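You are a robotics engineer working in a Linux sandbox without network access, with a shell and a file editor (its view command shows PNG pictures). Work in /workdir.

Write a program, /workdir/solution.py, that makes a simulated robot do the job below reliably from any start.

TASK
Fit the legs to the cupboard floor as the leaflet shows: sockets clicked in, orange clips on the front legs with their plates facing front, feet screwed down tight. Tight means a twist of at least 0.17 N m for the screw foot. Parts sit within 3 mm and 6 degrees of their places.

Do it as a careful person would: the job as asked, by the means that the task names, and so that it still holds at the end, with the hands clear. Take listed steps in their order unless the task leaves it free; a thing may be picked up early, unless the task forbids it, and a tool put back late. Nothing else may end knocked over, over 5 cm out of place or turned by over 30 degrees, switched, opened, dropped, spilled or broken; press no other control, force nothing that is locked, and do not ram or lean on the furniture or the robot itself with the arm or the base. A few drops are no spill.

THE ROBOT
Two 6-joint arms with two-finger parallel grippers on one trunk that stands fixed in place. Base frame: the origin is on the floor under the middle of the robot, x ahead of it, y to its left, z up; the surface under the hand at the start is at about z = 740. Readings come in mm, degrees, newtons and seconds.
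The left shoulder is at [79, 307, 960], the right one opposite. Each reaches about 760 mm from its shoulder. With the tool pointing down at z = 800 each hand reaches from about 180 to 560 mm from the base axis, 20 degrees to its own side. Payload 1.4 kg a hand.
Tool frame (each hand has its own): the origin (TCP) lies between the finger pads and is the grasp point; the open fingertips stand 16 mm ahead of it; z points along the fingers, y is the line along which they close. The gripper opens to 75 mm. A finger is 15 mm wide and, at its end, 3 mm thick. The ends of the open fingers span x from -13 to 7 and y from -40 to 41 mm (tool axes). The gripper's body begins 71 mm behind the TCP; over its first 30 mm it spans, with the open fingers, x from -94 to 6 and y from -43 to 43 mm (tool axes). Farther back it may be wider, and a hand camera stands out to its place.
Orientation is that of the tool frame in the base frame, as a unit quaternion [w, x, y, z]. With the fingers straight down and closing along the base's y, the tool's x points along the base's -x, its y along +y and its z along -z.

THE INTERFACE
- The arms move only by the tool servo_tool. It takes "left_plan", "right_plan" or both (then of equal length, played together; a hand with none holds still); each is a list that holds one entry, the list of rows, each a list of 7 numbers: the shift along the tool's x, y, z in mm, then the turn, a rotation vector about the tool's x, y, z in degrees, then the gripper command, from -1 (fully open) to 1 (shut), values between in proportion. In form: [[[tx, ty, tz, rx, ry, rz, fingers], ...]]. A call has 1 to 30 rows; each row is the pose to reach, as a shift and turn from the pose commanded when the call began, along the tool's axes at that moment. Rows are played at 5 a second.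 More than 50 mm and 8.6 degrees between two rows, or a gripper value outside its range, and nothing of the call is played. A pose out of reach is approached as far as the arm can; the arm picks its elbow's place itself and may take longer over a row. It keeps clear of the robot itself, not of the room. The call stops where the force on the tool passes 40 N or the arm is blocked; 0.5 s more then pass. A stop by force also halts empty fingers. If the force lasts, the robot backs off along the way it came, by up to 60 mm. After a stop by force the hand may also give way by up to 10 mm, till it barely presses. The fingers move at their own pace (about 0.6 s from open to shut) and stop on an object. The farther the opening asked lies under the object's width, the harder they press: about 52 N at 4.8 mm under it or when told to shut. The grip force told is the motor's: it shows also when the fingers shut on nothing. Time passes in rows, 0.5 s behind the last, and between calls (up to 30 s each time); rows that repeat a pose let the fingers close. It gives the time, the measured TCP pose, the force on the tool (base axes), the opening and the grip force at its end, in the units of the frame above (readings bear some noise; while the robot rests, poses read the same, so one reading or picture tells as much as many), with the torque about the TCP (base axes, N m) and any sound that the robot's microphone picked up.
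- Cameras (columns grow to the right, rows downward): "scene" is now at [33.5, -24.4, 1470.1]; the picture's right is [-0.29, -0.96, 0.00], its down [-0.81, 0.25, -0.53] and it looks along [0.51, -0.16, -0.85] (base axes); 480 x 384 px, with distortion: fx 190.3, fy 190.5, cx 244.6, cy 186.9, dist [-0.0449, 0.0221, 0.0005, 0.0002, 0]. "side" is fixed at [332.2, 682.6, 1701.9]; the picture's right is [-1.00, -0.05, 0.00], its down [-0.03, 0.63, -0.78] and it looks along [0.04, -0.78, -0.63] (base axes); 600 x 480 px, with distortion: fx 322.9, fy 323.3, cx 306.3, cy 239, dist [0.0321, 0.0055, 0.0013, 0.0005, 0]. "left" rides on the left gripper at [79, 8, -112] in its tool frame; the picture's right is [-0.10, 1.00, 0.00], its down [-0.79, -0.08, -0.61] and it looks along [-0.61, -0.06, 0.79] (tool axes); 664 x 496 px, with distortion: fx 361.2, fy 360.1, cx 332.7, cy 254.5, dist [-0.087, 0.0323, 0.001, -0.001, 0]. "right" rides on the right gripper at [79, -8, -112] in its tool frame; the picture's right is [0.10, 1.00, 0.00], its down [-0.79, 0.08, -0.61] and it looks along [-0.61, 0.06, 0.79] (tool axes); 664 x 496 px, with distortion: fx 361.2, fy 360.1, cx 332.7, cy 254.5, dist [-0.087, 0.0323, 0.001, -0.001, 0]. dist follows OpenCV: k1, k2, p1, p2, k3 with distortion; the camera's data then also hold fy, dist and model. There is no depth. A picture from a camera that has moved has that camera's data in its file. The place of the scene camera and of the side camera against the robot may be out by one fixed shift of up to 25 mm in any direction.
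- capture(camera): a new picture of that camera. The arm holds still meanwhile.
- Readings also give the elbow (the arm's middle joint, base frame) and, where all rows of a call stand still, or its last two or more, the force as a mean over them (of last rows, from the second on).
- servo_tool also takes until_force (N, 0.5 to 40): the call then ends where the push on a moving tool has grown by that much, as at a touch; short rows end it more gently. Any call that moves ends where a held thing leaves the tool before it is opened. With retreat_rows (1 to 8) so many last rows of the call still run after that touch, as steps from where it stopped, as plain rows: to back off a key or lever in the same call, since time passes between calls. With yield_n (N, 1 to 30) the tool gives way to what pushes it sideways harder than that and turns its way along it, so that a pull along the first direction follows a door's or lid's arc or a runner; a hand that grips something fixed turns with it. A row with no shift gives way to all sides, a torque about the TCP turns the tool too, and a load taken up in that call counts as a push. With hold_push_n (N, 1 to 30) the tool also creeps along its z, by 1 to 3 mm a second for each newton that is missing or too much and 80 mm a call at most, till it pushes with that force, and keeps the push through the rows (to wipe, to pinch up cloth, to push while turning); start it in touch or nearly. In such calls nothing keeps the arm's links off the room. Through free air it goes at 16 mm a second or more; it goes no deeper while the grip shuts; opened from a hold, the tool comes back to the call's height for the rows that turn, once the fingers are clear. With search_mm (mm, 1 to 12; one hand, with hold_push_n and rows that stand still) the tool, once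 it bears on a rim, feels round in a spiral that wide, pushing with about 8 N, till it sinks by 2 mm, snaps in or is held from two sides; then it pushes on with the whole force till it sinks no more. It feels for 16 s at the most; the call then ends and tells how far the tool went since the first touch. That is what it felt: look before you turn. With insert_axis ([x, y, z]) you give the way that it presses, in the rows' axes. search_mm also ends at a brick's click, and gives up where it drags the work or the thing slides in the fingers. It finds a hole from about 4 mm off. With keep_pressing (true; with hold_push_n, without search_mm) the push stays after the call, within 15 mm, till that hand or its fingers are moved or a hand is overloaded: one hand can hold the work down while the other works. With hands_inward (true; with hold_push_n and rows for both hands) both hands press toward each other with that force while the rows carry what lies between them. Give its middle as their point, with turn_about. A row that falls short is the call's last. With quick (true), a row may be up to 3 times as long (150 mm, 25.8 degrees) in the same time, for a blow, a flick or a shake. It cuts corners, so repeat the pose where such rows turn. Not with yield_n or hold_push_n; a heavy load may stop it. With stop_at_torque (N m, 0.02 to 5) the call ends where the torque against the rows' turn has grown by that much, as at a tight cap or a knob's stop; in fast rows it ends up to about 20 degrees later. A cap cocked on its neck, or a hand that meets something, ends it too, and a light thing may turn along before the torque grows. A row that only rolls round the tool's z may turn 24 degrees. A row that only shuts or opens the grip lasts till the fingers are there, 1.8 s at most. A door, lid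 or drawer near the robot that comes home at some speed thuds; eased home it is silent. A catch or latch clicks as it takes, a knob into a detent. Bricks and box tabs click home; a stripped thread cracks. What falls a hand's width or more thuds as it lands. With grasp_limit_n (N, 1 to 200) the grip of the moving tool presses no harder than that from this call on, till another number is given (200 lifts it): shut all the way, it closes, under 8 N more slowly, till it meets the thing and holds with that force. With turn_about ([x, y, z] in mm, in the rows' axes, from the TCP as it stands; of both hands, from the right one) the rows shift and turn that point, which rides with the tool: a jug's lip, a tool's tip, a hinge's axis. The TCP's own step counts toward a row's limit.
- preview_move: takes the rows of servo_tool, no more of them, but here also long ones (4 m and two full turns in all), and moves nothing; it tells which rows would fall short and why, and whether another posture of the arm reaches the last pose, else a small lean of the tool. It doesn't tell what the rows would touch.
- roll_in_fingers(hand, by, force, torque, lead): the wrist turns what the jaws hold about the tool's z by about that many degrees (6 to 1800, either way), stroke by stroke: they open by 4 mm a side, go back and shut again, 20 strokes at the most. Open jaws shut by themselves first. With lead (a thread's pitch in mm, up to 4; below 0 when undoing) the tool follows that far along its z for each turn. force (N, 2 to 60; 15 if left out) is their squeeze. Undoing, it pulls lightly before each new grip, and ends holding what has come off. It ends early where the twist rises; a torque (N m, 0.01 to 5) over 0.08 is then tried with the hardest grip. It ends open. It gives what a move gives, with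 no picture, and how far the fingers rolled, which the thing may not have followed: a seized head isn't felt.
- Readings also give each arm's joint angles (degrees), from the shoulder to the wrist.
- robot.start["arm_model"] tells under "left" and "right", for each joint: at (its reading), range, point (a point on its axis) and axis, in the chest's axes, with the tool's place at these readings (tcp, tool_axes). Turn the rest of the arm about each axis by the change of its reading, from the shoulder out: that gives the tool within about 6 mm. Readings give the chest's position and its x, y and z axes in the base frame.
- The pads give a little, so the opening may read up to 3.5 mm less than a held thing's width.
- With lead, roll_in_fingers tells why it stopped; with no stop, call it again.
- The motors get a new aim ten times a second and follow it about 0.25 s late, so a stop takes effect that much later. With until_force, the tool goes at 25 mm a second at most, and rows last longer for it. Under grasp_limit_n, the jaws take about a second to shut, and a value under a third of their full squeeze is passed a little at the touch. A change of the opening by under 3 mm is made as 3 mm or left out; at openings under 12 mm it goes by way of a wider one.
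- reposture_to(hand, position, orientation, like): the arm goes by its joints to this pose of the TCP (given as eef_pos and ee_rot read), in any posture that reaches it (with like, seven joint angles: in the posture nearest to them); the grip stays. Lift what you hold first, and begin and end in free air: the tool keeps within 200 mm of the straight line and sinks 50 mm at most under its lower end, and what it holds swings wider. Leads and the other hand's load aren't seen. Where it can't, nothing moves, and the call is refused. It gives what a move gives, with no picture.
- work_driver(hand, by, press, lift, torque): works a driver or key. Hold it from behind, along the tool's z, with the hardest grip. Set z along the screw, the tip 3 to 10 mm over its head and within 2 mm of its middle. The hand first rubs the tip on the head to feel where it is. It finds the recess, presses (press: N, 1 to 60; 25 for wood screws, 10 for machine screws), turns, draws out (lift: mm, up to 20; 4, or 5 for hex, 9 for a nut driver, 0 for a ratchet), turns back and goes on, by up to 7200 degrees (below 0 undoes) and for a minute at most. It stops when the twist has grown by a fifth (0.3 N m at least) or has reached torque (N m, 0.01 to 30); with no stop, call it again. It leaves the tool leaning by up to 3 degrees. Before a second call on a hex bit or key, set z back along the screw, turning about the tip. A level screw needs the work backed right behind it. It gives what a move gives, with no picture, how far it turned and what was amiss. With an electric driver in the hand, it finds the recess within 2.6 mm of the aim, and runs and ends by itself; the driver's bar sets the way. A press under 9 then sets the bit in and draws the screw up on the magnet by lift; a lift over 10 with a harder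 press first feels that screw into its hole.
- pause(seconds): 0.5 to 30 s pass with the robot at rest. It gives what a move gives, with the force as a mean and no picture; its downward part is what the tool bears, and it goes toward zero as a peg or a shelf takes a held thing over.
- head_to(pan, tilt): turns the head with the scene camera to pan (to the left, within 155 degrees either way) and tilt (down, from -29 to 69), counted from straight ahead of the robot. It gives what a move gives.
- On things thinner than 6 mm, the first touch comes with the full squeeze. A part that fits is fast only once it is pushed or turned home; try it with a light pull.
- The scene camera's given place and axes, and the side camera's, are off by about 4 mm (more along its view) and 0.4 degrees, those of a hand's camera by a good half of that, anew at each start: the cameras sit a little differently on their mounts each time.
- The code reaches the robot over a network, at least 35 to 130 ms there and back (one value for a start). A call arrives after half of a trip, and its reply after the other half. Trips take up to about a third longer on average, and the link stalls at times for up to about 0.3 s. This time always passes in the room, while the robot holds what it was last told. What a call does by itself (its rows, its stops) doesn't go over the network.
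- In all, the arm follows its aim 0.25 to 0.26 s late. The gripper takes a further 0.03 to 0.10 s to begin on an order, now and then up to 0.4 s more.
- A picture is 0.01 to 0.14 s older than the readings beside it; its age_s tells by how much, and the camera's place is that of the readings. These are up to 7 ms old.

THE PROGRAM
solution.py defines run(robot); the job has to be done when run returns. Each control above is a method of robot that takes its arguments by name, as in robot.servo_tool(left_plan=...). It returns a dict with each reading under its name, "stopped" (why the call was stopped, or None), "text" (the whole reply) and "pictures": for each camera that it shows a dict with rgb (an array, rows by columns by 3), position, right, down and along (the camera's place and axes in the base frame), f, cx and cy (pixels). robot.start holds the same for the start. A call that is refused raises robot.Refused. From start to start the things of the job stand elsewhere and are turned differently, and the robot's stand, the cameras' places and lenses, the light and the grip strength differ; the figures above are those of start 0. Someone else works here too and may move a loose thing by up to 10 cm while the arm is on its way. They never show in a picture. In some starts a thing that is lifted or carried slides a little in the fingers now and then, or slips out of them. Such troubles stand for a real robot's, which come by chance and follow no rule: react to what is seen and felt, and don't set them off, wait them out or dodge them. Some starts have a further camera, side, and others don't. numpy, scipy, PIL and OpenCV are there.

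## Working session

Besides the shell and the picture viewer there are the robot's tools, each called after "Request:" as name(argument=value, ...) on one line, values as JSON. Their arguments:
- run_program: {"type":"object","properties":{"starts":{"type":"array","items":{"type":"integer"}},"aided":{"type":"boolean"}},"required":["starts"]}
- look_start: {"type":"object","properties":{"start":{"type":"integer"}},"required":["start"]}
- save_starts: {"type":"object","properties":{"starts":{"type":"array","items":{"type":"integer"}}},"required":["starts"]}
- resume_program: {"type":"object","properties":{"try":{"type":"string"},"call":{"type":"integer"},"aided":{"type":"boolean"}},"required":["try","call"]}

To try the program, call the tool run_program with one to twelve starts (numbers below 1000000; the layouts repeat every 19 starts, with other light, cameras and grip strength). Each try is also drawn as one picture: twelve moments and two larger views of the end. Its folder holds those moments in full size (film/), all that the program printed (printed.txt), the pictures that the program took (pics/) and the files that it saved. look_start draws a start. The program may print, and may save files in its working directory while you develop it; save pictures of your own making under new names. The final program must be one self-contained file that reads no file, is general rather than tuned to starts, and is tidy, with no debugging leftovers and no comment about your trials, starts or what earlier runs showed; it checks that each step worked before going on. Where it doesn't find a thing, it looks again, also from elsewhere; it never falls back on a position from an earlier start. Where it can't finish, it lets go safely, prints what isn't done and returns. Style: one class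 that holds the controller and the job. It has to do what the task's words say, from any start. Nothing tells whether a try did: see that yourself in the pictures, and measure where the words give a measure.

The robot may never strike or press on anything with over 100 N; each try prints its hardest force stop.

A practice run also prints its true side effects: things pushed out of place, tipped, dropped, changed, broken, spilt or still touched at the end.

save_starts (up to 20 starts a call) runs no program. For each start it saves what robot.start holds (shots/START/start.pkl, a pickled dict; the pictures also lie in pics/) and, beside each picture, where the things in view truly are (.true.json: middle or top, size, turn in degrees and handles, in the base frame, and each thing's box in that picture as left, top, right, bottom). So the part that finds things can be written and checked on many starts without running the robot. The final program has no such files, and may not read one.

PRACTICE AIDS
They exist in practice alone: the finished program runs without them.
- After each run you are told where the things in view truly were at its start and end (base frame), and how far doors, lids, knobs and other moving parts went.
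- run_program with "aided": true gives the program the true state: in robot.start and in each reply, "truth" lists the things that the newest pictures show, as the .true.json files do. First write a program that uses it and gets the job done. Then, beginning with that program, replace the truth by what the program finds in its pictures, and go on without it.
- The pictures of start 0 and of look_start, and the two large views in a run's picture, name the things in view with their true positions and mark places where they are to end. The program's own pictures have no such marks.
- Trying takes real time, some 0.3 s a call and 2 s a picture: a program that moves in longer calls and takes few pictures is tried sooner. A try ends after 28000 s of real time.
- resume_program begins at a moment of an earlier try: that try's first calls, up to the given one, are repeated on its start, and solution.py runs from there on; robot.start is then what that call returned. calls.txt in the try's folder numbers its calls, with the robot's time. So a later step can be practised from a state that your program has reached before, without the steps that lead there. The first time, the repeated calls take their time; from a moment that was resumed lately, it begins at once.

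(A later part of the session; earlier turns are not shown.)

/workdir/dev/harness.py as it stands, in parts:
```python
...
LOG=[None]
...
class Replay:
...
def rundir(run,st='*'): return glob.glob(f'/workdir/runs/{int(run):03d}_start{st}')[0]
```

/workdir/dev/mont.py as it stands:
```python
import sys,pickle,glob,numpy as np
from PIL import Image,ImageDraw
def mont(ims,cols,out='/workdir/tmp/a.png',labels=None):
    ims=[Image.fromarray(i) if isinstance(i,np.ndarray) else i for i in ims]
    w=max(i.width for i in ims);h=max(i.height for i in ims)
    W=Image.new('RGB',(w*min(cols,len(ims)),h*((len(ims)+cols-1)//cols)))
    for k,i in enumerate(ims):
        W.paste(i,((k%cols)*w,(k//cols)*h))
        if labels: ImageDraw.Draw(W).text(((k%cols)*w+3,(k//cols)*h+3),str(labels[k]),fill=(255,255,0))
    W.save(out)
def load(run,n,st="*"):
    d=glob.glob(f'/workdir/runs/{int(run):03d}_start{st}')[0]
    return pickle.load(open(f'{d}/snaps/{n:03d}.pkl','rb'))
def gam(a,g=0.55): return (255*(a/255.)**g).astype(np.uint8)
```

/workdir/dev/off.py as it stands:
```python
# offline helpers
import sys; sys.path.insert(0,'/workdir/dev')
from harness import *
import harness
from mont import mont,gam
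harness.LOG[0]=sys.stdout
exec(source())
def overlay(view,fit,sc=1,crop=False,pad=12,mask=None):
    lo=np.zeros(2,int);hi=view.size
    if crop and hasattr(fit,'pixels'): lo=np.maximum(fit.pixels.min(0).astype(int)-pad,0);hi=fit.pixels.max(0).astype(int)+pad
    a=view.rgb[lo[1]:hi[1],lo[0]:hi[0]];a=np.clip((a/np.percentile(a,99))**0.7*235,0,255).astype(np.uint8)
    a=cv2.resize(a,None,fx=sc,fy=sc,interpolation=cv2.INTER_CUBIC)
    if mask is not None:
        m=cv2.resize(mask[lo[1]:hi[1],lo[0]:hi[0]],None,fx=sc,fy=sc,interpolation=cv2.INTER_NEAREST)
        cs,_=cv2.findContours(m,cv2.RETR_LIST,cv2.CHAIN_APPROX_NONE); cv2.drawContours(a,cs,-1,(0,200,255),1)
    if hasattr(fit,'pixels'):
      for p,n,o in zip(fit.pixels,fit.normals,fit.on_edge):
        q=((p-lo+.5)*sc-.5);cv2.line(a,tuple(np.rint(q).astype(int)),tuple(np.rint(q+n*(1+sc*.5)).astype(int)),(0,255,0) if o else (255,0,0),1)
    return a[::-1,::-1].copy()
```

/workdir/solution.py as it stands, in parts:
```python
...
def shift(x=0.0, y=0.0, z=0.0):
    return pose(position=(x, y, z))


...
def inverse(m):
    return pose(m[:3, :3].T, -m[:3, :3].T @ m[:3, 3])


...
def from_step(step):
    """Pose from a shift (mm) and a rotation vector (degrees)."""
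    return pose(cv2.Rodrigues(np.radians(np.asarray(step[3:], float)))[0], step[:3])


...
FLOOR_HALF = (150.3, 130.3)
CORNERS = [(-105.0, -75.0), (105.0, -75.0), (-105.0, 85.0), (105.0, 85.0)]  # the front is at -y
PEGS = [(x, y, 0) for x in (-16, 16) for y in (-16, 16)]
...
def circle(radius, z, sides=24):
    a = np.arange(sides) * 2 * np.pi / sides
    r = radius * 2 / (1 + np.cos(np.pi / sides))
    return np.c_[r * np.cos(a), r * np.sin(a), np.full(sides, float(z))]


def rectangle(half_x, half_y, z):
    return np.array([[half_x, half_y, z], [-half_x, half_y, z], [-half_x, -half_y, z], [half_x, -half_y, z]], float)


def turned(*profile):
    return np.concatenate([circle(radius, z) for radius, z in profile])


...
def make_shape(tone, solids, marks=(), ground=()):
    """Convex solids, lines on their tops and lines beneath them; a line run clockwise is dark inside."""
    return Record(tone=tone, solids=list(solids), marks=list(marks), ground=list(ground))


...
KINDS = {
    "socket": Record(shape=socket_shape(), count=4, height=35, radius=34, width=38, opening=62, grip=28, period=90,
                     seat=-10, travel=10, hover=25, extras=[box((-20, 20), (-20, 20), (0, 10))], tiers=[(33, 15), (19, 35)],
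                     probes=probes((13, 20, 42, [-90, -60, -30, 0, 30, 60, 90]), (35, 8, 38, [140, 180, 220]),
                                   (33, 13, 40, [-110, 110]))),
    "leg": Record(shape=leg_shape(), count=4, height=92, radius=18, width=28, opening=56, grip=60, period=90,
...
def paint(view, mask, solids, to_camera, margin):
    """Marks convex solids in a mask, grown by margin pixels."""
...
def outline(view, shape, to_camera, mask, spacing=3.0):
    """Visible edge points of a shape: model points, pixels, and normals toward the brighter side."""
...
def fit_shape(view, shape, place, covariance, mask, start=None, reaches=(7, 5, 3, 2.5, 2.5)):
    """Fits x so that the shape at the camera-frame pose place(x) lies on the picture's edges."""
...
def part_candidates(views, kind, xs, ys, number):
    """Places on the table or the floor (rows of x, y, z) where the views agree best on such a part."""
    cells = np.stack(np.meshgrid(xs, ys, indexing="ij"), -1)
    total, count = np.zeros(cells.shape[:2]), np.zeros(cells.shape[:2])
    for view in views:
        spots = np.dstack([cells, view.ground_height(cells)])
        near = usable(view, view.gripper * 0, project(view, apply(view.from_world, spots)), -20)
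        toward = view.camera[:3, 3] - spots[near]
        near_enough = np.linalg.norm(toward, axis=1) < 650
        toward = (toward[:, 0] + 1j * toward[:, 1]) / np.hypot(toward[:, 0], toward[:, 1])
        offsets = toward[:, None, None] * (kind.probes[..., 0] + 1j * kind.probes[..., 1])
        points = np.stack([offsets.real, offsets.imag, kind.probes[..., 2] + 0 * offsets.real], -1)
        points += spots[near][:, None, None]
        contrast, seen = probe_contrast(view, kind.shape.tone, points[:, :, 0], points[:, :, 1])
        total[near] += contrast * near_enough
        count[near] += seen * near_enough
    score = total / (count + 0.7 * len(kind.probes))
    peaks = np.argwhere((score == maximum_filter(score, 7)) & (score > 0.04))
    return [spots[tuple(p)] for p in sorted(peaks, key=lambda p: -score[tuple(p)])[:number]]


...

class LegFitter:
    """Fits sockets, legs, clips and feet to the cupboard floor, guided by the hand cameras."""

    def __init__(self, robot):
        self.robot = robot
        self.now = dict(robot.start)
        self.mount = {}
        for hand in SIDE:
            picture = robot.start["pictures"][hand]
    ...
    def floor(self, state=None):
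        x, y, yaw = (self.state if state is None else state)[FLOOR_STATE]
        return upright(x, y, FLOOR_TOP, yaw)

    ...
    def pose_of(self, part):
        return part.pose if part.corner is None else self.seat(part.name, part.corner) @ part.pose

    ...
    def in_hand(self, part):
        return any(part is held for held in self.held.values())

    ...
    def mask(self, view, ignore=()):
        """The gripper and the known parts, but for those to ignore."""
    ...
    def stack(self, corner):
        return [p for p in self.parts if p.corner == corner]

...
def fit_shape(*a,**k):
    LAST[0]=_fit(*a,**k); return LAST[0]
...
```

Request:
run_program(starts=[13], aided=true)

```text
start 13: the program ran to its end; ended at 190 s after 133 calls; force stops 1, the hardest at 40 N; side effects: none; picture: runs/010_start13/film.png
truly, at the start (base frame, mm): cupboard floor middle [429.0, -76.0, 749.0], turned -92.0 degrees; cabinet leg middle [230.0, -224.0, 786.0], turned -139.0 degrees; cabinet leg middle [235.0, -157.0, 786.0], turned -72.0 degrees; cabinet leg middle [356.0, -287.0, 786.0], turned -94.0 degrees; cabinet leg middle [527.0, -314.0, 786.0], turned -83.0 degrees; plinth clip middle [270.0, -315.0, 748.0], turned -56.0 degrees; plinth clip middle [422.0, -294.0, 748.0], turned -127.0 degrees; leg socket middle [244.0, 159.0, 757.0], turned -42.0 degrees; screw foot middle [252.0, 251.0, 756.0], turned -167.0 degrees; leg socket middle [350.0, 171.0, 757.0], turned -100.0 degrees; screw foot middle [362.0, 263.0, 756.0], turned -168.0 degrees; leg socket middle [443.0, 153.0, 757.0], turned -84.0 degrees; screw foot middle [550.0, 260.0, 756.0], turned -58.0 degrees; leg socket middle [528.0, 154.0, 757.0], turned -62.0 degrees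; screw foot middle [442.0, 262.0, 756.0], turned 62.0 degrees; star knob middle [336.0, 440.0, 832.0], turned -90.0 degrees
truly, at the end (base frame, mm): cupboard floor middle [429.0, -76.0, 749.0], turned -92.0 degrees; cabinet leg middle [230.0, -224.0, 786.0], turned -139.0 degrees; cabinet leg middle [235.0, -157.0, 786.0], turned -72.0 degrees; cabinet leg middle [356.0, -287.0, 786.0], turned -94.0 degrees; cabinet leg middle [527.0, -314.0, 786.0], turned -83.0 degrees; plinth clip middle [270.0, -315.0, 748.0], turned -56.0 degrees; plinth clip middle [422.0, -294.0, 748.0], turned -127.0 degrees; leg socket middle [359.0, 32.0, 775.0], turned -92.0 degrees; screw foot middle [252.0, 251.0, 756.0], turned -167.0 degrees; leg socket middle [509.0, -184.0, 766.0], turned 178.0 degrees; leg socket middle [517.0, 26.0, 765.0], turned -92.0 degrees; leg socket middle [348.0, -178.0, 771.0], turned -92.0 degrees; cupboard legs leaflet middle [744.0, -14.0, 873.0], turned -94.0 degrees; bridge bar middle [361.0, 440.0, 816.0], turned -90.0 degrees; star knob middle [336.0, 440.0, 832.0], turned -90.0 degrees; cracked roller middle [336.0, 440.0, 789.0], turned -90.0 degrees
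```

```bash
cd /workdir; sed -n '/^leaflet/,$p' runs/010_start13/log.txt | cut -c1-330
```

```text
leaflet (array([741.1,  -0.7, 740. ]), np.float64(-94.0)) [] 0.6s
found leg [([526.0, -307.0], 12, 0.98), ([355.0, -284.0], -4, 0.94), ([230.0, -153.0], 38, 0.85)] 1.6s
found socket [([345.0, 174.0], 81, 0.96), ([440.0, 157.0], 7, 0.89), ([524.0, 158.0], 28, 0.84), ([238.0, 160.0], 49, 0.76)] 1.1s
found clip [([429.0, -295.0], -127, 0.88), ([274.0, -307.0], -55, 0.72)] 2.0s
found foot [([542.0, 263.0], 0, 0.98), ([434.0, 264.0], 0, 0.96), ([357.0, 266.0], 0, 0.95), ([242.0, 257.0], 0, 0.93)] 1.0s
survey True floor [425.4 -74.  -91.4] 
 [-0.5 -0.   0.3  2.4  0.5 -2.7  3.9 -3.4 -1.6  0.1 -0.7  0.6  1.3  3.7  0.1  0.   0.   0.   0.   0.5  1. ] 
 [ 0.  -0.3  0.   0.1 -2.2 -0.2 -2.1  1.  -1.3 -0.2 -0.7 -0.1 -0.3 -0.4  0.  -0.2 -0.   0.   0.   0.4  1. ] 8.2s
CHECKPOINT 44
   locate p17 socket sup 0.88 n 187 [-2.1  6.1 -1.1] -0.0 0.1s
   settle True [-0.2  0.4 -1. ] [ 0.3  0.3 -0.1] # 52
   held p18 True sup 0.65 n 127 [-0.8  0.1  0.3 -0.5  0.3  0.2  0.2] sd [0.2 0.1 0.3 0.4 0.5 0.6 0.8]
PICK True right socket [342.6 179.9 740. ] (np.float64(75.0), np.float64(25.0)) w 36.5 # 55 85.0
   measure p19 r sup 0.40 n 250 surprise 0.7 [-0.4 -2.3  0.  -0.  -0.   0.6] 0.0s
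   measure p19 r sup 1.00 n 214 surprise 1.5 [-4.6 -2.7  0.   0.1 -0.2  0.4] 0.0s
   held p19 True sup 0.89 n 171 [ 0.4  0.1 -0.5  0.4 -0.1 -0.2  0.1] sd [0.1 0.1 0.2 0.4 0.2 0.6 0.7]
hover rel seat [ 0.9 -4.2 37.  -0.   0.2  0.2] true ([509.0, -188.0, 803.0], 178.0, 0) ([429.0, -76.0, 749.0], -92.0, 0) F [0.8, -0.4, 0.9]
   settle True [ 0.   0.1 -1.1] [ 0.   0.  -0.1] # 61
   measure p20 r sup 1.00 n 238 surprise 1.0 [-0.2  0.9  0.4  0.1  0.  -0.1] 0.0s
   held p20 True sup 0.79 n 170 [-0.3 -0.   0.1 -0.  -0.5  0.  -0.2] sd [0.1 0.1 0.2 0.4 0.2 0.6 0.8]
low rel seat [-0.2 -0.1 13.4 -0.1 -0.4 -0. ] true ([508.0, -184.0, 779.0], 178.0, 0) ([429.0, -76.0, 749.0], -92.0, 0) F [1.4, -0.3, -0.6]
   settle True [ 0.3 -0.2  0.2] [-0.2  0.1 -0.2] # 65
CHECKPOINT 65
ready rel seat [ 0.2 -0.1 13.2  0.1  0.1  0.2] true ([508.0, -183.0, 780.0], 179.0, 0) ([429.0, -76.0, 749.0], -92.0, 0) F [-2.1, -0.6, -0.3]
  #66 t=101.4 servo r {'hold_push_n': 22, 'insert_axis': [0.41, 0.0, 0.91], 'search_mm': 5} F [0.7, 1.1, 4.4] Tz -0.02 w 36.5 50.0 | the right tool went since the first touch: [1.7, -1.4, -9.9] heard: snap stopped in row 5 (right hand): it sank and bears again, or is held from two sides; the commanded pose is now the measured on
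pressed rel seat [ 2.1 -2.  -1.2  0.2 -0.9 -0.5] true ([509.0, -184.0, 766.0], 178.0, 1) ([429.0, -76.0, 749.0], -92.0, 0) F [0.7, 1.1, 4.4]
   measure p21 r sup 1.00 n 234 surprise 0.9 [ 1.2 -0.7 -0.2 -0.  -0.  -0.2] 0.0s
   held p21 True sup 0.87 n 173 [ 1.2 -0.2 -1.3  0.4  0.7 -0.2  0.7] sd [0.1 0.1 0.2 0.4 0.2 0.6 0.8]
seen rel seat [ 1.2 -0.6 -0.4 -0.  -0.2  0.4] true ([509.0, -184.0, 766.0], 178.0, 1) ([429.0, -76.0, 749.0], -92.0, 0) F [0.7, 1.1, 4.4]
   measure p22 r sup 0.95 n 439 surprise 1.8 [-0.3  2.6  0.1  0.1  0.  -0. ] 0.0s
after ([509.0, -184.0, 766.0], 178.0, 1) ([429.0, -76.0, 749.0], -92.0, 0)
   locate p23 socket sup 0.96 n 207 [-1.5 -0.1 -1.1] -0.0 0.1s
   settle True [ 0.2 -0.6  1. ] [-0.1 -0.3  0.2] # 75
   held p24 True sup 0.74 n 172 [-0.1 -0.5  0.9 -0.3  0.2  0.1 -0.1] sd [0.1 0.1 0.2 0.3 0.2 0.7 0.7]
PICK True left socket [438.3 157.3 740. ] (np.float64(-22.5), np.float64(20.0)) w 36.8 # 78 117.2
   measure p25 l sup 0.92 n 389 surprise 1.1 [ 0.2 -0.7  1.  -0.   0.   0.3] 0.0s
   held p25 True sup 0.89 n 183 [ 0.5  0.3 -0.5  0.3 -0.2 -0.1 -0.1] sd [0.1 0.  0.2 0.3 0.2 0.7 0.7]
hover rel seat [ 0.7 -0.6 36.7 -0.5 -0.4 -0.6] true ([516.0, 26.0, 803.0], -92.0, 1) ([429.0, -76.0, 749.0], -92.0, 0) F [-5.9, 3.9, -1.1]
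   settle True [ 0.1 -0.3 -0.9] [ 0.1 -0.1 -0.1] # 85
   measure p26 l sup 0.94 n 338 surprise 2.9 [ 0.7 -0.7  1.2 -0.  -0.  -0. ] 0.0s
   held p26 True sup 0.90 n 182 [-0.4  0.   0.5 -0.1  0.1  0.  -0. ] sd [0.1 0.1 0.2 0.3 0.2 0.7 0.7]
low rel seat [ 1.2  0.2 12.6  0.  -0.   0. ] true ([516.0, 27.0, 780.0], -92.0, 0) ([429.0, -76.0, 749.0], -92.0, 0) F [1.5, -0.8, -0.3]
   settle True [-0.4 -0.2 -0. ] [-0.  -0.2 -0.3] # 90
CHECKPOINT 90
ready rel seat [-0.3 -0.3 13.  -0.2 -0.1  0.3] true ([514.0, 27.0, 780.0], -91.0, 0) ([429.0, -76.0, 749.0], -92.0, 0) F [7.6, -4.7, -1.6]
  #91 t=130.0 servo l {'hold_push_n': 22, 'insert_axis': [0.35, 0.0, 0.94]} F [-2.5, 2.2, 23.3] Tz -0.06 w 36.8 49.6 | heard: snap
pressed rel seat [ 0.7 -0.8 -6.4  0.1 -0.2 -0. ] true ([516.0, 26.0, 766.0], -92.0, 0) ([428.0, -76.0, 749.0], -92.0, 0) F [-2.5, 2.2, 23.3]
   measure p27 l sup 0.49 n 332 surprise 4.5 [-1.3 -6.7  2.2  0.2 -0.1  0.2] 0.0s
   measure p27 l sup 0.90 n 348 surprise 3.8 [-0.3 -2.4 -3.8 -0.5  0.3  0.1] 0.0s
   held p27 True sup 0.93 n 183 [ 0.5 -0.1 -0.6  0.1  0.5 -0.1  0. ] sd [0.1 0.  0.2 0.3 0.2 0.7 0.7]
seen rel seat [ 2.5 -1.  -2.1 -0.1 -0.3 -0.1] true ([516.0, 26.0, 766.0], -92.0, 0) ([428.0, -76.0, 749.0], -92.0, 0) F [-2.5, 2.2, 23.3]
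   measure p28 l sup 0.83 n 559 surprise 4.4 [ 0.5  2.   3.   0.2 -0.2 -0.1] 0.0s
after ([517.0, 26.0, 765.0], -92.0, 0) ([429.0, -76.0, 749.0], -92.0, 0)
   locate p29 socket sup 0.87 n 208 [ 0.2  2.4 -0.8] 0.6 0.1s
   settle True [-0.2 -0.5  0.6] [-0.2 -0.1  0. ] # 99
   held p30 True sup 0.83 n 181 [ 0.4 -0.1  0.3  0.   0.3 -0.  -0.2] sd [0.1 0.1 0.2 0.3 0.2 0.6 0.7]
PICK True left socket [524.  160.1 740. ] (np.float64(-22.5), np.float64(25.0)) w 36.5 # 102 139.8
   measure p31 l sup 0.90 n 410 surprise 1.7 [-1.   2.1  0.8  0.1  0.   0.1] 0.0s
   held p31 True sup 0.87 n 110 [ 0.2  0.  -0.1  0.3 -0.1 -0.1 -0.1] sd [0.1 0.1 0.2 0.4 0.3 0.6 0.7]
hover rel seat [-2.2 -0.6 36.9 -0.2 -0.  -0.3] true ([347.0, -178.0, 803.0], -92.0, 0) ([429.0, -76.0, 749.0], -92.0, 0) F [0.8, -2.8, 0.2]
   settle True [ 0.5 -0.1 -0. ] [ 0.1  0.1 -0.2] # 106
   measure p32 l sup 0.98 n 367 surprise 2.0 [-0.2  0.7  1.  -0.  -0.1  0.1] 0.0s
   held p32 True sup 0.85 n 137 [-0.5 -0.1  0.8 -0.2  0.8  0.1  0.1] sd [0.1 0.1 0.2 0.3 0.2 0.6 0.7]
low rel seat [-0.1 -0.4 13.4  0.8  0.5  0.2] true ([349.0, -178.0, 780.0], -92.0, 0) ([429.0, -76.0, 749.0], -92.0, 0) F [3.2, -7.2, 0.0]
   settle True [ 0.1 -0.1  0.2] [-0.  -0.1  0. ] # 109
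CHECKPOINT 109
ready rel seat [ 0.1 -0.2 13.2 -0.1 -0.1 -0. ] true ([351.0, -177.0, 780.0], -92.0, 1) ([429.0, -76.0, 749.0], -92.0, 0) F [0.2, 0.6, -1.8]
  #110 t=166.5 servo l {'hold_push_n': 22, 'insert_axis': [0.44, -0.0, 0.9], 'search_mm': 5} F [2.5, -3.4, 6.3] Tz 0.04 w 36.5 49.5 | the left tool went since the first touch: [-4.6, -0.1, -5.0] stopped in row 5 (left hand): it sank and bears again, or is held from two sides; the commanded pose is now the measured one
pressed rel seat [-2.3 -2.8  3.7 -1.2 -4.3 -0.3] true ([348.0, -178.0, 771.0], -92.0, 5) ([428.0, -77.0, 749.0], -92.0, 0) F [2.5, -3.4, 6.3]
   measure p33 l sup 0.91 n 377 surprise 1.3 [ 1.2 -2.1 -0.5 -0.1  0.  -0.3] 0.0s
   held p33 True sup 0.94 n 134 [ 0.  -0.  -0.  -0.1  0.2  0.1  0.2] sd [0.1 0.1 0.2 0.3 0.2 0.6 0.7]
seen rel seat [ 0.5 -1.9  4.2 -1.  -4.4  0.2] true ([348.0, -178.0, 771.0], -92.0, 5) ([428.0, -77.0, 749.0], -92.0, 0) F [2.5, -3.4, 6.3]
   measure p34 l sup 0.75 n 580 surprise 2.1 [ 0.5  0.6  1.1  0.  -0.2 -0. ] 0.0s
after ([348.0, -178.0, 771.0], -92.0, 5) ([428.0, -77.0, 749.0], -92.0, 0)
   locate p35 socket sup 0.91 n 205 [-0.2  1.3 -0.5] 0.1 0.1s
   settle True [-0.7  0.8 -0.5] [-0.   0.  -0.1] # 118
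   held p36 True sup 0.95 n 196 [ 0.1 -0.2  0.8  0.3 -0.9  0.  -0.2] sd [0.1 0.  0.2 0.2 0.2 0.7 0.7]
PICK True left socket [238.2 160.9 740. ] (np.float64(-67.5), np.float64(-5.0)) w 36.8 # 121 178.8
   measure p37 l sup 0.96 n 314 surprise 1.6 [-0.9 -0.6 -0.2 -0.2 -0.   0.1] 0.0s
   held p37 True sup 0.92 n 198 [-0.1  0.1  0.3 -0.1  0.5 -0.  -0.1] sd [0.1 0.  0.2 0.2 0.2 0.7 0.7]
hover rel seat [ 0.7 -1.7 35.9 -0.  -0.1  0.2] true ([359.0, 30.0, 803.0], -92.0, 1) ([428.0, -77.0, 749.0], -92.0, 0) F [-3.9, 3.9, 0.0]
   settle True [-0.3  0.4  0.6] [-0.2  0.   0.1] # 124
   measure p38 l sup 0.99 n 262 surprise 3.9 [-0.2  1.1  0.3  0.1 -0.2  0.1] 0.0s
   held p38 True sup 0.96 n 195 [-0.1 -0.   0.1  0.2  0.   0.  -0. ] sd [0.1 0.  0.2 0.2 0.2 0.7 0.7]
low rel seat [-1.2  0.4 15.6  0.2  0.1 -0.2] true ([357.0, 32.0, 783.0], -92.0, 1) ([428.0, -77.0, 749.0], -92.0, 0) F [-0.6, 0.4, 0.7]
   settle True [ 0.4 -0.3 -0.3] [-0.1  0.1 -0.1] # 128
CHECKPOINT 128
ready rel seat [ 0.5 -0.2 12.7  0.  -0.2  0.1] true ([358.0, 31.0, 779.0], -92.0, 1) ([428.0, -77.0, 749.0], -92.0, 0) F [-0.7, 0.9, -1.1]
  #129 t=188.2 servo l {'hold_push_n': 22, 'insert_axis': [-0.1, -0.01, 1.0]} F [-2.7, -4.7, 22.8] Tz 0.06 w 36.8 50.2 | 
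pressed rel seat [ 1.1  1.3  5.3  0.9 -0.8  0.3] true ([358.0, 30.0, 776.0], -92.0, 1) ([429.0, -76.0, 749.0], -92.0, 0) F [-2.7, -4.7, 22.8]
   measure p39 l sup 0.97 n 263 surprise 5.0 [-2.3  0.8 -3.4 -0.3  0.   0.2] 0.0s
   measure p39 l sup 0.97 n 263 surprise 4.8 [-2.3  0.8 -3.4 -0.3  0.   0.2] 0.0s
   held p39 True sup 0.95 n 200 [ 0.1  0.  -0.2  0.4 -1.5  0.  -0.2] sd [0.1 0.  0.2 0.2 0.2 0.7 0.7]
seen rel seat [ 0.2 -1.3  8.3 -0.3 -0.1 -0.2] true ([358.0, 30.0, 776.0], -92.0, 1) ([429.0, -76.0, 749.0], -92.0, 0) F [-2.7, -4.7, 22.8]
  #131 t=189.2 servo l {} F [1.8, -5.0, 5.1] Tz -0.02 w 44.7 0.0 | stops so far: 1, the hardest at 40 N stopped in row 1 (left hand): the force on the tool passed its limit at 40 N (the readings are from after the stop); the commanded pose is now the measured one
  #132 t=190.4 servo l {} F [0.3, -0.9, -2.8] Tz -0.02 w 51.4 0.1 | stops so far: 1, the hardest at 40 N
   measure p40 l sup 0.69 n 500 surprise 2.8 [ 0.8  0.6  2.1  0.1 -0.1  0. ] 0.0s
   measure p40 l sup 0.70 n 501 surprise 2.7 [ 0.8  0.6  2.2  0.1 -0.   0. ] 0.0s
after ([359.0, 32.0, 775.0], -92.0, 0) ([429.0, -76.0, 749.0], -92.0, 0)
CHECKPOINT 133
```

```bash
cd /workdir/runs/010_start13; ls -l --time-style=full-iso *.png *.pkl solution.py | awk '{print $7,$9}' | sort | cut -c1-8,19- | tr '\n' ';'; echo; ls -l --time-style=full-iso pics/*.png | awk '{print $7,$9}' | sort | cut -c1-8,24- | tr '\n' ';'; cd /workdir; python3 - <<'EOF'
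import pickle,numpy as np
f=open('runs/010_start13/calls.pkl','rb');C=[]
while True:
    try:C.append(pickle.load(f))
    except EOFError:break
print(C[110][2]['text'])
for i in (90,91,92,93,94,128,129,130,131,132):
    n,k,o=C[i]
    if n=='servo_tool': print(i,np.round(k['left_plan'][0][-1],1),o['left_eef_pos'],o['left_joint angles'],o['left_contact_force'],o['left_ft_torque'])
EOF
```

```text
00:00:00 film.png;22:22:23 solution.py;22:23:40 ck44.pkl;22:24:03 loc17.png;22:24:10 held18.png;22:24:21 held19.png;22:24:26 held20.png;22:24:30 ck65.pkl;22:24:46 held21.png;22:24:51 after3.png;22:24:59 loc23.png;22:25:05 held24.png;22:25:10 held25.png;22:25:18 held26.png;22:25:23 ck90.pkl;22:25:31 held27.png;22:25:35 after2.png;22:25:39 loc29.png;22:25:44 held30.png;22:25:52 held31.png;22:25:55 held32.png;22:25:58 ck109.pkl;22:26:35 held33.png;22:26:39 after1.png;22:26:45 loc35.png;22:26:49 held36.png;22:26:55 held37.png;22:26:58 held38.png;22:27:02 ck128.pkl;22:27:11 held39.png;22:27:15 calls.pkl;22:27:15 after0.png;22:27:15 ck133.pkl;
00:00:00/000_left.png;00:00:00/000_right.png;00:00:00/000_scene.png;00:00:00/000_side.png;00:00:00/005_right.png;00:00:00/007_right.png;00:00:00/011_right.png;00:00:00/013_right.png;00:00:00/015_right.png;00:00:00/018_right.png;00:00:00/021_right.png;00:00:00/026_right.png;00:00:00/032_left.png;00:00:00/034_left.png;00:00:00/038_left.png;00:00:00/040_left.png;00:00:00/042_left.png;00:00:00/045_left.png;00:00:00/048_left.png;00:00:00/053_left.png;00:00:00/060_right.png;00:00:00/066_right.png;00:00:00/071_right.png;00:00:00/075_right.png;00:00:00/082_right.png;00:00:00/085_right.png;00:00:00/089_left.png;00:00:00/094_left.png;00:00:00/097_left.png;00:00:00/104_left.png;00:00:00/111_left.png;00:00:00/114_left.png;00:00:00/116_left.png;00:00:00/121_left.png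;00:00:00/124_left.png;00:00:00/128_left.png;00:00:00/133_left.png;00:00:00/136_left.png;00:00:00/138_left.png;00:00:00/143_left.png;00:00:00/146_left.png;00:00:00/148_left.png;00:00:00/154_left.png;00:00:00/157_left.png;clock: 166.5
left_eef_pos: [337.9, -190.6, 799.8]
left_ee_rot: [0.255, 0.411, 0.867, -0.124]
left_contact_force: [2.5, -3.4, 6.3]
left_mean force: [-0.4, 1.09, 9.9]
left_ft_torque: [0.14, 0.1, 0.04]
left_gripper_width: 36.5
left_grasp_force: 49.5
left_joint angles: [61.4, 54.5, 0.0, 69.7, 23.4, 95.4, 9.1]
left_elbow: [172.1, 94.1, 1113.0]
right_eef_pos: [271.5, -406.0, 970.4]
right_ee_rot: [-0.008, 0.214, 0.976, -0.022]
right_contact_force: [0.3, 0.9, -1.2]
right_mean force: [0.25, 0.01, -0.01]
right_ft_torque: [-0.03, 0.03, -0.03]
right_gripper_width: 51.7
right_grasp_force: 0.1
right_joint angles: [-24.8, 2.2, 0.0, 104.6, 73.5, 92.6, 0.0]
right_elbow: [88.0, -313.2, 1224.0]
left joints allow a turn about the tool's z of: [130.0, -110.0]
the left tool went since the first touch: [-4.6, -0.1, -5.0]
chest position: [-0.1, 0.1, 959.9]
chest axes: [[1.0, 0.0, 0.0001], [0.0, 1.0, -0.0001], [-0.0001, 0.0001, 1.0]]
head pan, tilt: [-6.0, 59.9]
stopped in row 5 (left hand): it sank and bears again, or is held from two sides; the commanded pose is now the measured one
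90 [-1.3  0.2 -0.4  0.  -0.4 -0.1  1. ] [512.4, 18.0, 804.7] [31.4, 54.7, 0.0, 65.2, 36.7, 89.2, 3.4] [7.6, -4.7, -1.6] [0.02, 0.09, 0.02]
91 [0. 0. 0. 0. 0. 0. 1.] [513.5, 17.0, 785.1] [31.5, 56.6, 0.0, 66.2, 33.7, 89.3, 3.1] [-2.5, 2.2, 23.3] [0.16, 0.42, -0.06]
93 [ 0.   0.   0.   0.   0.   0.  -0.4] [516.0, 16.1, 782.7] [31.4, 56.9, 0.0, 66.4, 32.6, 89.2, 3.2] [-3.8, 1.7, 18.7] [0.17, 0.22, -0.05]
94 [-15.7  -0.9 -32.8   0.   -0.2   0.   -0.4] [516.1, 15.2, 805.4] [31.5, 55.4, 0.0, 63.7, 37.1, 89.3, 3.4] [5.3, -2.1, -1.9] [-0.01, -0.02, -0.05]
128 [ 0.  -0.6 -1.3  0.1 -0.1 -0.1  1. ] [351.9, 22.2, 799.5] [50.9, 41.0, 0.0, 91.8, 46.0, 94.0, -64.5] [-0.7, 0.9, -1.1] [0.02, 0.01, -0.02]
129 [0. 0. 0. 0. 0. 0. 1.] [351.9, 23.2, 792.0] [51.2, 42.1, 0.0, 92.1, 45.1, 95.1, -64.0] [-2.7, -4.7, 22.8] [0.17, 0.44, 0.06]
131 [ 0.   0.   0.   0.   0.   0.  -0.4] [353.3, 23.7, 792.3] [51.2, 42.2, 0.0, 92.0, 45.1, 95.6, -64.3] [1.8, -5.0, 5.1] [-0.03, 0.01, -0.02]
132 [  3.4   2.4 -36.4  -0.1  -0.   -0.   -0.4] [352.9, 24.8, 824.9] [51.1, 38.6, 0.0, 89.7, 51.0, 95.3, -64.4] [0.3, -0.9, -2.8] [0.03, -0.06, -0.02]
```

```bash
cd /workdir; python3 - <<'EOF'
import sys; sys.path.insert(0,'dev')
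from mont import *
d='runs/010_start13/'
n=['loc17','held18','held19','held20','held21','held32','held33','held38','held39']
mont([Image.open(d+x+'.png').resize((300,300)) for x in n]+[Image.open(d+'after1.png').resize((300,300))],5,labels=n+['a'])
EOF
```

```text
(no output)
```

View /workdir/tmp/a.png

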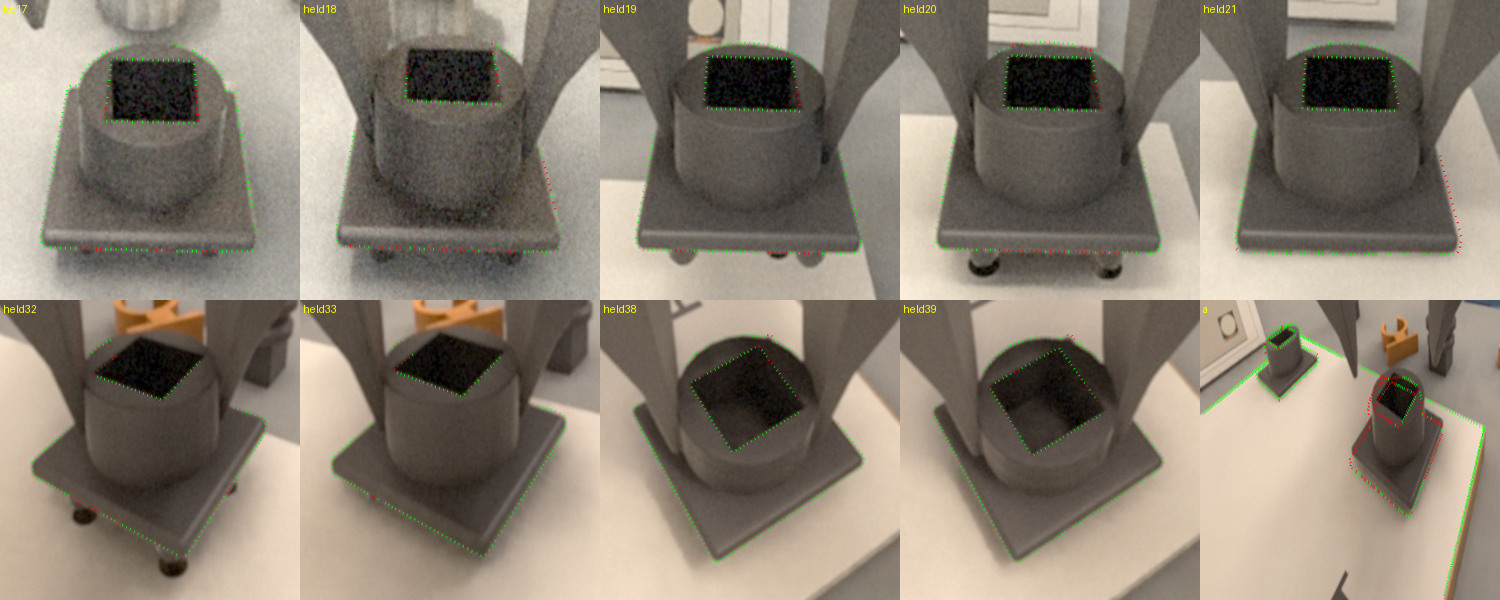

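```bash
cd /workdir; cat >> dev/off.py <<'EOF'
def replay(run,st='*'):
    """runs a try's own solution offline; gives {picture number: record}"""
    d=rundir(run,st); cwd=os.getcwd(); os.makedirs('/workdir/tmp/rp',exist_ok=True); os.chdir('/workdir/tmp/rp')
    G={}; exec(open(d+'/solution.py').read(),G); out={}; keep=harness.LOG[0]; harness.LOG[0]=open('log.txt','w')
    R=Replay(d); R.base=0; G['Rec']=lambda r:r; L=G['LegFitter']; cur=[]
    def snap():
        if cur:
            f,v,n=cur.pop(); p=f.held[v.hand]; del v.ground_height
            out[n]=Record(view=v,floor=v.from_world@f.floor(),held=None if p is None else (p.name,v.from_tool@p.grasp),mask=f.mask(v),
                 parts=[(q.name,q.corner,v.from_world@f.pose_of(q)) for q in f.parts if not f.in_hand(q)],call=R.n)
    ph,sv=L.photograph,L.servo
    def photograph(f,h): snap(); v=ph(f,h); cur.append((f,Record(**v.__dict__) if 0 else v,R.pics)); v.keep=v.ground_height; return v
    def servo(f,*a,**k):
        if cur: v=cur[0][1]; snap(); v.ground_height=v.keep
        return sv(f,*a,**k)
    L.photograph,L.servo=photograph,servo
    try: G['run'](R)
    except Replay.End: pass
    snap(); os.chdir(cwd); harness.LOG[0]=keep
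    for r in out.values():
        r.view.__dict__.pop('keep',0); r.view.__dict__.pop('ground_height',0)
    return out
def cached(run,st='*'):
    fn=f'/workdir/tmp/rp_{run}_{st}.pkl'.replace('*','')
    if not os.path.exists(fn): pickle.dump(replay(run,st),open(fn,'wb'))
    return pickle.load(open(fn,'rb'))
def fit_dims(mk,d0,sig,V,its=5):
    """V: [view,to_camera,mask,pose sd]; fits the shape's dimensions and the poses"""
    d=np.array(d0,float);n=len(d)
    for it in range(its):
        S=[fit_shape(v[0],mk(d),lambda x:v[1]@from_step(x),np.diag(v[3])**2,v[2]) for v in V]
        def res(x):
            out=[(x[:n]-d0)/sig]
            for k,(v,f) in enumerate(zip(V,S)):
                e=x[n+6*k:n+6*k+6];_,px,nn=outline(v[0],mk(x[:n]),v[1]@from_step(e),v[2]*0,0.5)
                T=f.pixels+f.misses[:,None]*f.normals;T=T[f.on_edge|(abs(f.misses)<2.2)]
                j=np.linalg.norm(T[:,None]-px[None],axis=2).argmin(1);out.append(((T-px[j])*nn[j]).sum(1)/.4);out.append(e/v[3]*2)
            return np.concatenate(out)
        x=np.r_[d,np.concatenate([f.x for f in S])];r0=res(x);J=np.stack([(res(x+e*.1)-res(x-e*.1))/.2 for e in np.eye(len(x))],1);w=1/(1+r0**2/4);w[:n]=1
        d=d-np.linalg.solve(J.T@(w[:,None]*J),J.T@(w*r0))[:n]
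    print(d.round(2).tolist(),[round(float(f.support),2) for f in S]); return d,S
EOF
cat > tmp/t4.py <<'EOF'
exec(open('/workdir/dev/off.py').read())
np.set_printoptions(precision=2)
R=cached(10)
board=lambda free: make_shape('dark',[],[],[rectangle(*FLOOR_HALF,0)]+[circle(3.9,0,12)[::-1]+p+[*CORNERS[c],0] for c in free for p in PEGS])
def mk(d):
    h,z0,z1,b,rb,zt,hh,bb=d
    plate=[rectangle(h,h-b,z0+b),rectangle(h-b,h,z0+b),rectangle(h,h-b,z1-b),rectangle(h-b,h,z1-b),rectangle(h-b,h-b,z0),rectangle(h-b,h-b,z1)]
    return make_shape('dark',[np.concatenate(plate),turned((rb,z1),(rb,zt-bb),(rb-bb,zt))],[rectangle(hh,hh,zt)[::-1]])
V=[]
for n,c,free in [(21,3,[0,1,2]),(22,3,[0,1,2]),(27,2,[0,1]),(28,2,[0,1]),(28,3,[0,1]),(33,3,[0]),(34,3,[0])]:
    r=R[n];m=r.view.gripper.copy()
    for k in set(range(4))-set(free): paint(r.view,m,KINDS['socket'].shape.solids,r.floor@shift(*CORNERS[k],-10),8)
    f=fit_shape(r.view,board(free),lambda x:r.floor@from_step(x),np.diag([5,5,5,1,1,1.])**2,m)
    M=f.to_camera@shift(*CORNERS[c],-10)
    g=fit_shape(r.view,KINDS['socket'].shape,lambda x:M@from_step(x),np.diag([5,5,5,.5,.5,2.])**2,r.view.gripper)
    print(n,round(f.support,2),f.count,f.x,'socket',round(g.support,2),g.x,'cam',inverse(M)[:3,3].round())
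    V.append([r.view,M,r.view.gripper,np.array([.4,.4,.4,.3,.3,.3])])
for n in (19,25,31,37): V.append([R[n].view,R[n].held[1],R[n].view.gripper,np.array([3,3,3,2,2,2.])])
d,S=fit_dims(mk,np.array([26,10,15,1,19,35,11.2,.3]),np.array([.5,.05,1,1,.5,1,1,.5]),V)
for f in S: print(f.x)
mont([overlay(v[0],f,2,True) for v,f in zip(V,S)][:8],4)
EOF
python3 tmp/t4.py
```

```text
21 1.0 234 [-0.03 -0.   -0.02  0.01 -0.03 -0.  ] socket 0.88 [ 0.71  0.9  -0.26 -0.01 -0.12  0.34] cam [  -5. -121.  100.]
22 1.0 231 [-0.02 -0.   -0.01  0.   -0.01  0.  ] socket 0.91 [-0.15  0.35 -0.19  0.21  0.47  0.02] cam [  -5. -125.  132.]
27 1.0 216 [ 0.14  0.83 -0.77  0.06 -0.02 -0.01] socket 0.92 [ 0.87  1.55 -1.33  0.14 -0.06 -0.13] cam [-64. -96. 108.]
28 0.98 209 [-0.15 -0.84  0.62  0.03  0.11  0.06] socket 0.95 [ 0.94  1.82 -1.89  0.03 -0.15 -0.16] cam [-63. -94. 123.]
28 0.98 209 [-0.15 -0.84  0.62  0.03  0.11  0.06] socket 0.84 [ 4.3   1.53 -1.48  0.24  0.47 -0.04] cam [-273.  -94.  123.]
33 1.0 204 [-0.27  0.02 -0.17 -0.02 -0.11 -0.03] socket 0.86 [ 0.87  1.22 -0.47 -0.56  0.25 -0.57] cam [-102. -238.   95.]
34 1.0 215 [-0.43  0.02  0.15 -0.13 -0.07 -0.06] socket 0.94 [ 1.31  2.34 -1.02 -0.13  0.36 -0.09] cam [-103. -239.  123.]
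[25.61, 10.01, 14.91, 1.04, 18.64, 35.11, 11.27, 0.29] [0.99, 0.93, 0.99, 0.99, 0.87, 0.91, 0.95, 0.9, 0.96, 0.89, 0.95]
[0.43 0.1  0.27 0.22 0.19 0.14]
[-0.14 -0.93  1.04  0.45  0.26  0.01]
[ 0.01  0.3  -0.18  0.18 -0.02 -0.07]
[ 0.06  0.5  -0.4   0.11 -0.16 -0.13]
[ 0.18  0.1   0.1   0.19  0.5  -0.03]
[ 0.26 -0.16  0.06 -0.18  0.2   0.01]
[ 0.25 -0.07  0.03  0.01  0.29 -0.01]
[-1.49  0.14  0.93  0.19 -0.01  0.09]
[-1.22  0.78  1.14 -0.09 -0.04  0.  ]
[-0.73  1.4   0.93  0.36 -0.3   0.2 ]
[ 0.56  0.86  1.76  0.2  -0.19  0.05]
```

View /workdir/tmp/a.png

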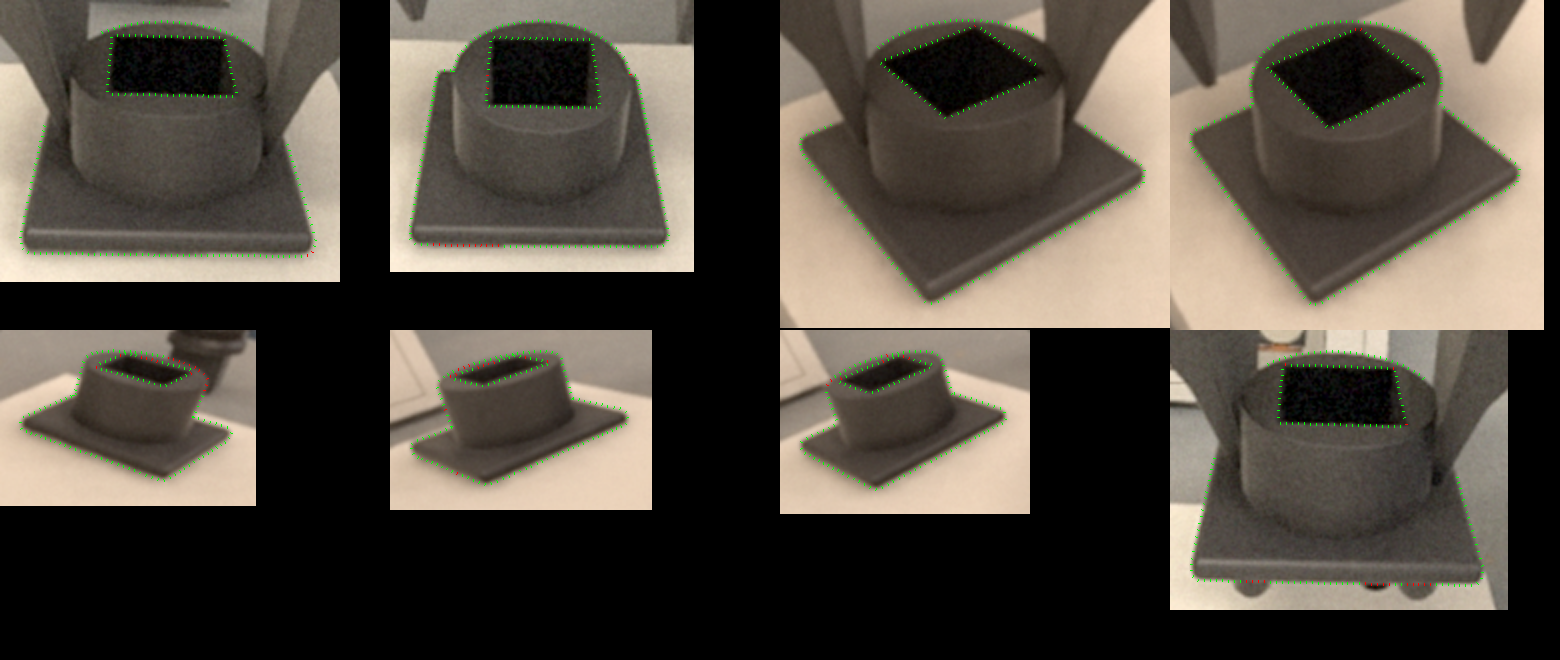

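```bash
cd /workdir; python3 - <<'EOF'
s=open('tmp/t4.py').read()
s=s.replace("R=cached(10)","""R=cached(10)
G=float(sys.argv[1]); FLOOR_HALF=(150,130)
for r in R.values(): r.view.grey=255*cv2.GaussianBlur(((r.view.rgb/255)**G).mean(2),(0,0),0.8)""").replace("circle(3.9","circle(4.2")
s=s.replace("for f in S: print(f.x)","")
s=s.replace("print(n,round(f.support,2),f.count,f.x,","print(n,round(f.support,2),np.mean(f.misses[f.on_edge]).round(2),").replace(",'cam',inverse(M)[:3,3].round())",",np.mean(g.misses[g.on_edge]).round(2))")
open('tmp/t5.py','w').write(s)
EOF
for g in 1 2.2 3; do echo G $g; python3 tmp/t5.py $g; done
```

```text
G 1
21 1.0 0.0 socket 0.87 [ 0.5   0.88 -0.41 -0.01 -0.12  0.34] 0.1
22 1.0 -0.0 socket 0.91 [-0.38  0.3  -0.37  0.2   0.46  0.03] 0.05
27 1.0 -0.02 socket 0.92 [ 1.21  1.54 -1.53  0.13 -0.06 -0.13] 0.02
28 0.98 -0.01 socket 0.95 [ 1.27  1.8  -2.12  0.03 -0.15 -0.17] 0.06
28 0.98 -0.01 socket 0.84 [ 4.61  1.5  -1.7   0.24  0.48 -0.04] -0.12
33 1.0 0.0 socket 0.86 [ 0.94  1.56 -0.67 -0.56  0.25 -0.58] -0.11
34 1.0 0.0 socket 0.95 [ 1.32  2.65 -1.26 -0.14  0.36 -0.09] -0.06
[25.58, 10.0, 14.85, 1.02, 18.63, 35.05, 11.26, 0.29] [0.99, 0.93, 0.99, 0.99, 0.87, 0.91, 0.95, 0.9, 0.96, 0.89, 0.95]
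G 2.2
21 1.0 0.0 socket 0.75 [ 0.41  0.22  0.    0.21 -0.07  0.24] 0.01
22 1.0 -0.0 socket 0.84 [-0.32 -0.29  0.31  0.5   0.25  0.  ] 0.06
27 1.0 -0.01 socket 0.84 [ 0.84  1.14 -1.04  0.47 -0.22 -0.08] 0.01
28 1.0 -0.01 socket 0.85 [ 0.84  1.29 -1.38  0.33 -0.31 -0.15] 0.05
28 1.0 -0.01 socket 0.75 [-1.15 -0.06  0.39  0.25  0.23  0.1 ] -0.04
33 1.0 0.0 socket 0.8 [-0.62 -1.66  0.56 -0.11  0.03 -0.71] -0.05
34 1.0 0.0 socket 0.84 [ 0.24  0.07 -0.01  0.33  0.17 -0.31] 0.01
[25.83, 9.96, 15.21, 1.08, 18.91, 35.34, 11.55, 0.29] [0.92, 0.91, 0.98, 0.98, 0.79, 0.79, 0.84, 0.89, 0.95, 0.88, 0.83]
G 3
21 1.0 -0.0 socket 0.6 [ 0.35  0.67 -0.17  1.2   0.16 -0.28] 0.03
22 1.0 0.0 socket 0.79 [-0.27 -0.62  0.67  0.61  0.08  0.02] 0.05
27 1.0 -0.01 socket 0.67 [ 0.42  0.55 -0.49  0.37  0.02 -0.02] -0.01
28 1.0 -0.0 socket 0.76 [ 0.43  0.72 -0.75  0.24 -0.11 -0.09] 0.03
28 1.0 -0.0 socket 0.64 [-5.37 -1.21  1.85  0.08 -0.06  0.12] -0.02
33 1.0 0.0 socket 0.76 [-0.83 -2.37  0.91  0.24 -0.13 -0.67] -0.04
34 1.0 -0.0 socket 0.8 [-0.48 -1.62  0.86  0.53 -0.06 -0.44] 0.09
[25.86, 9.98, 15.44, 1.11, 18.98, 35.46, 11.62, 0.27] [0.77, 0.88, 0.67, 0.76, 0.66, 0.76, 0.77, 0.79, 0.63, 0.6, 0.65]
```

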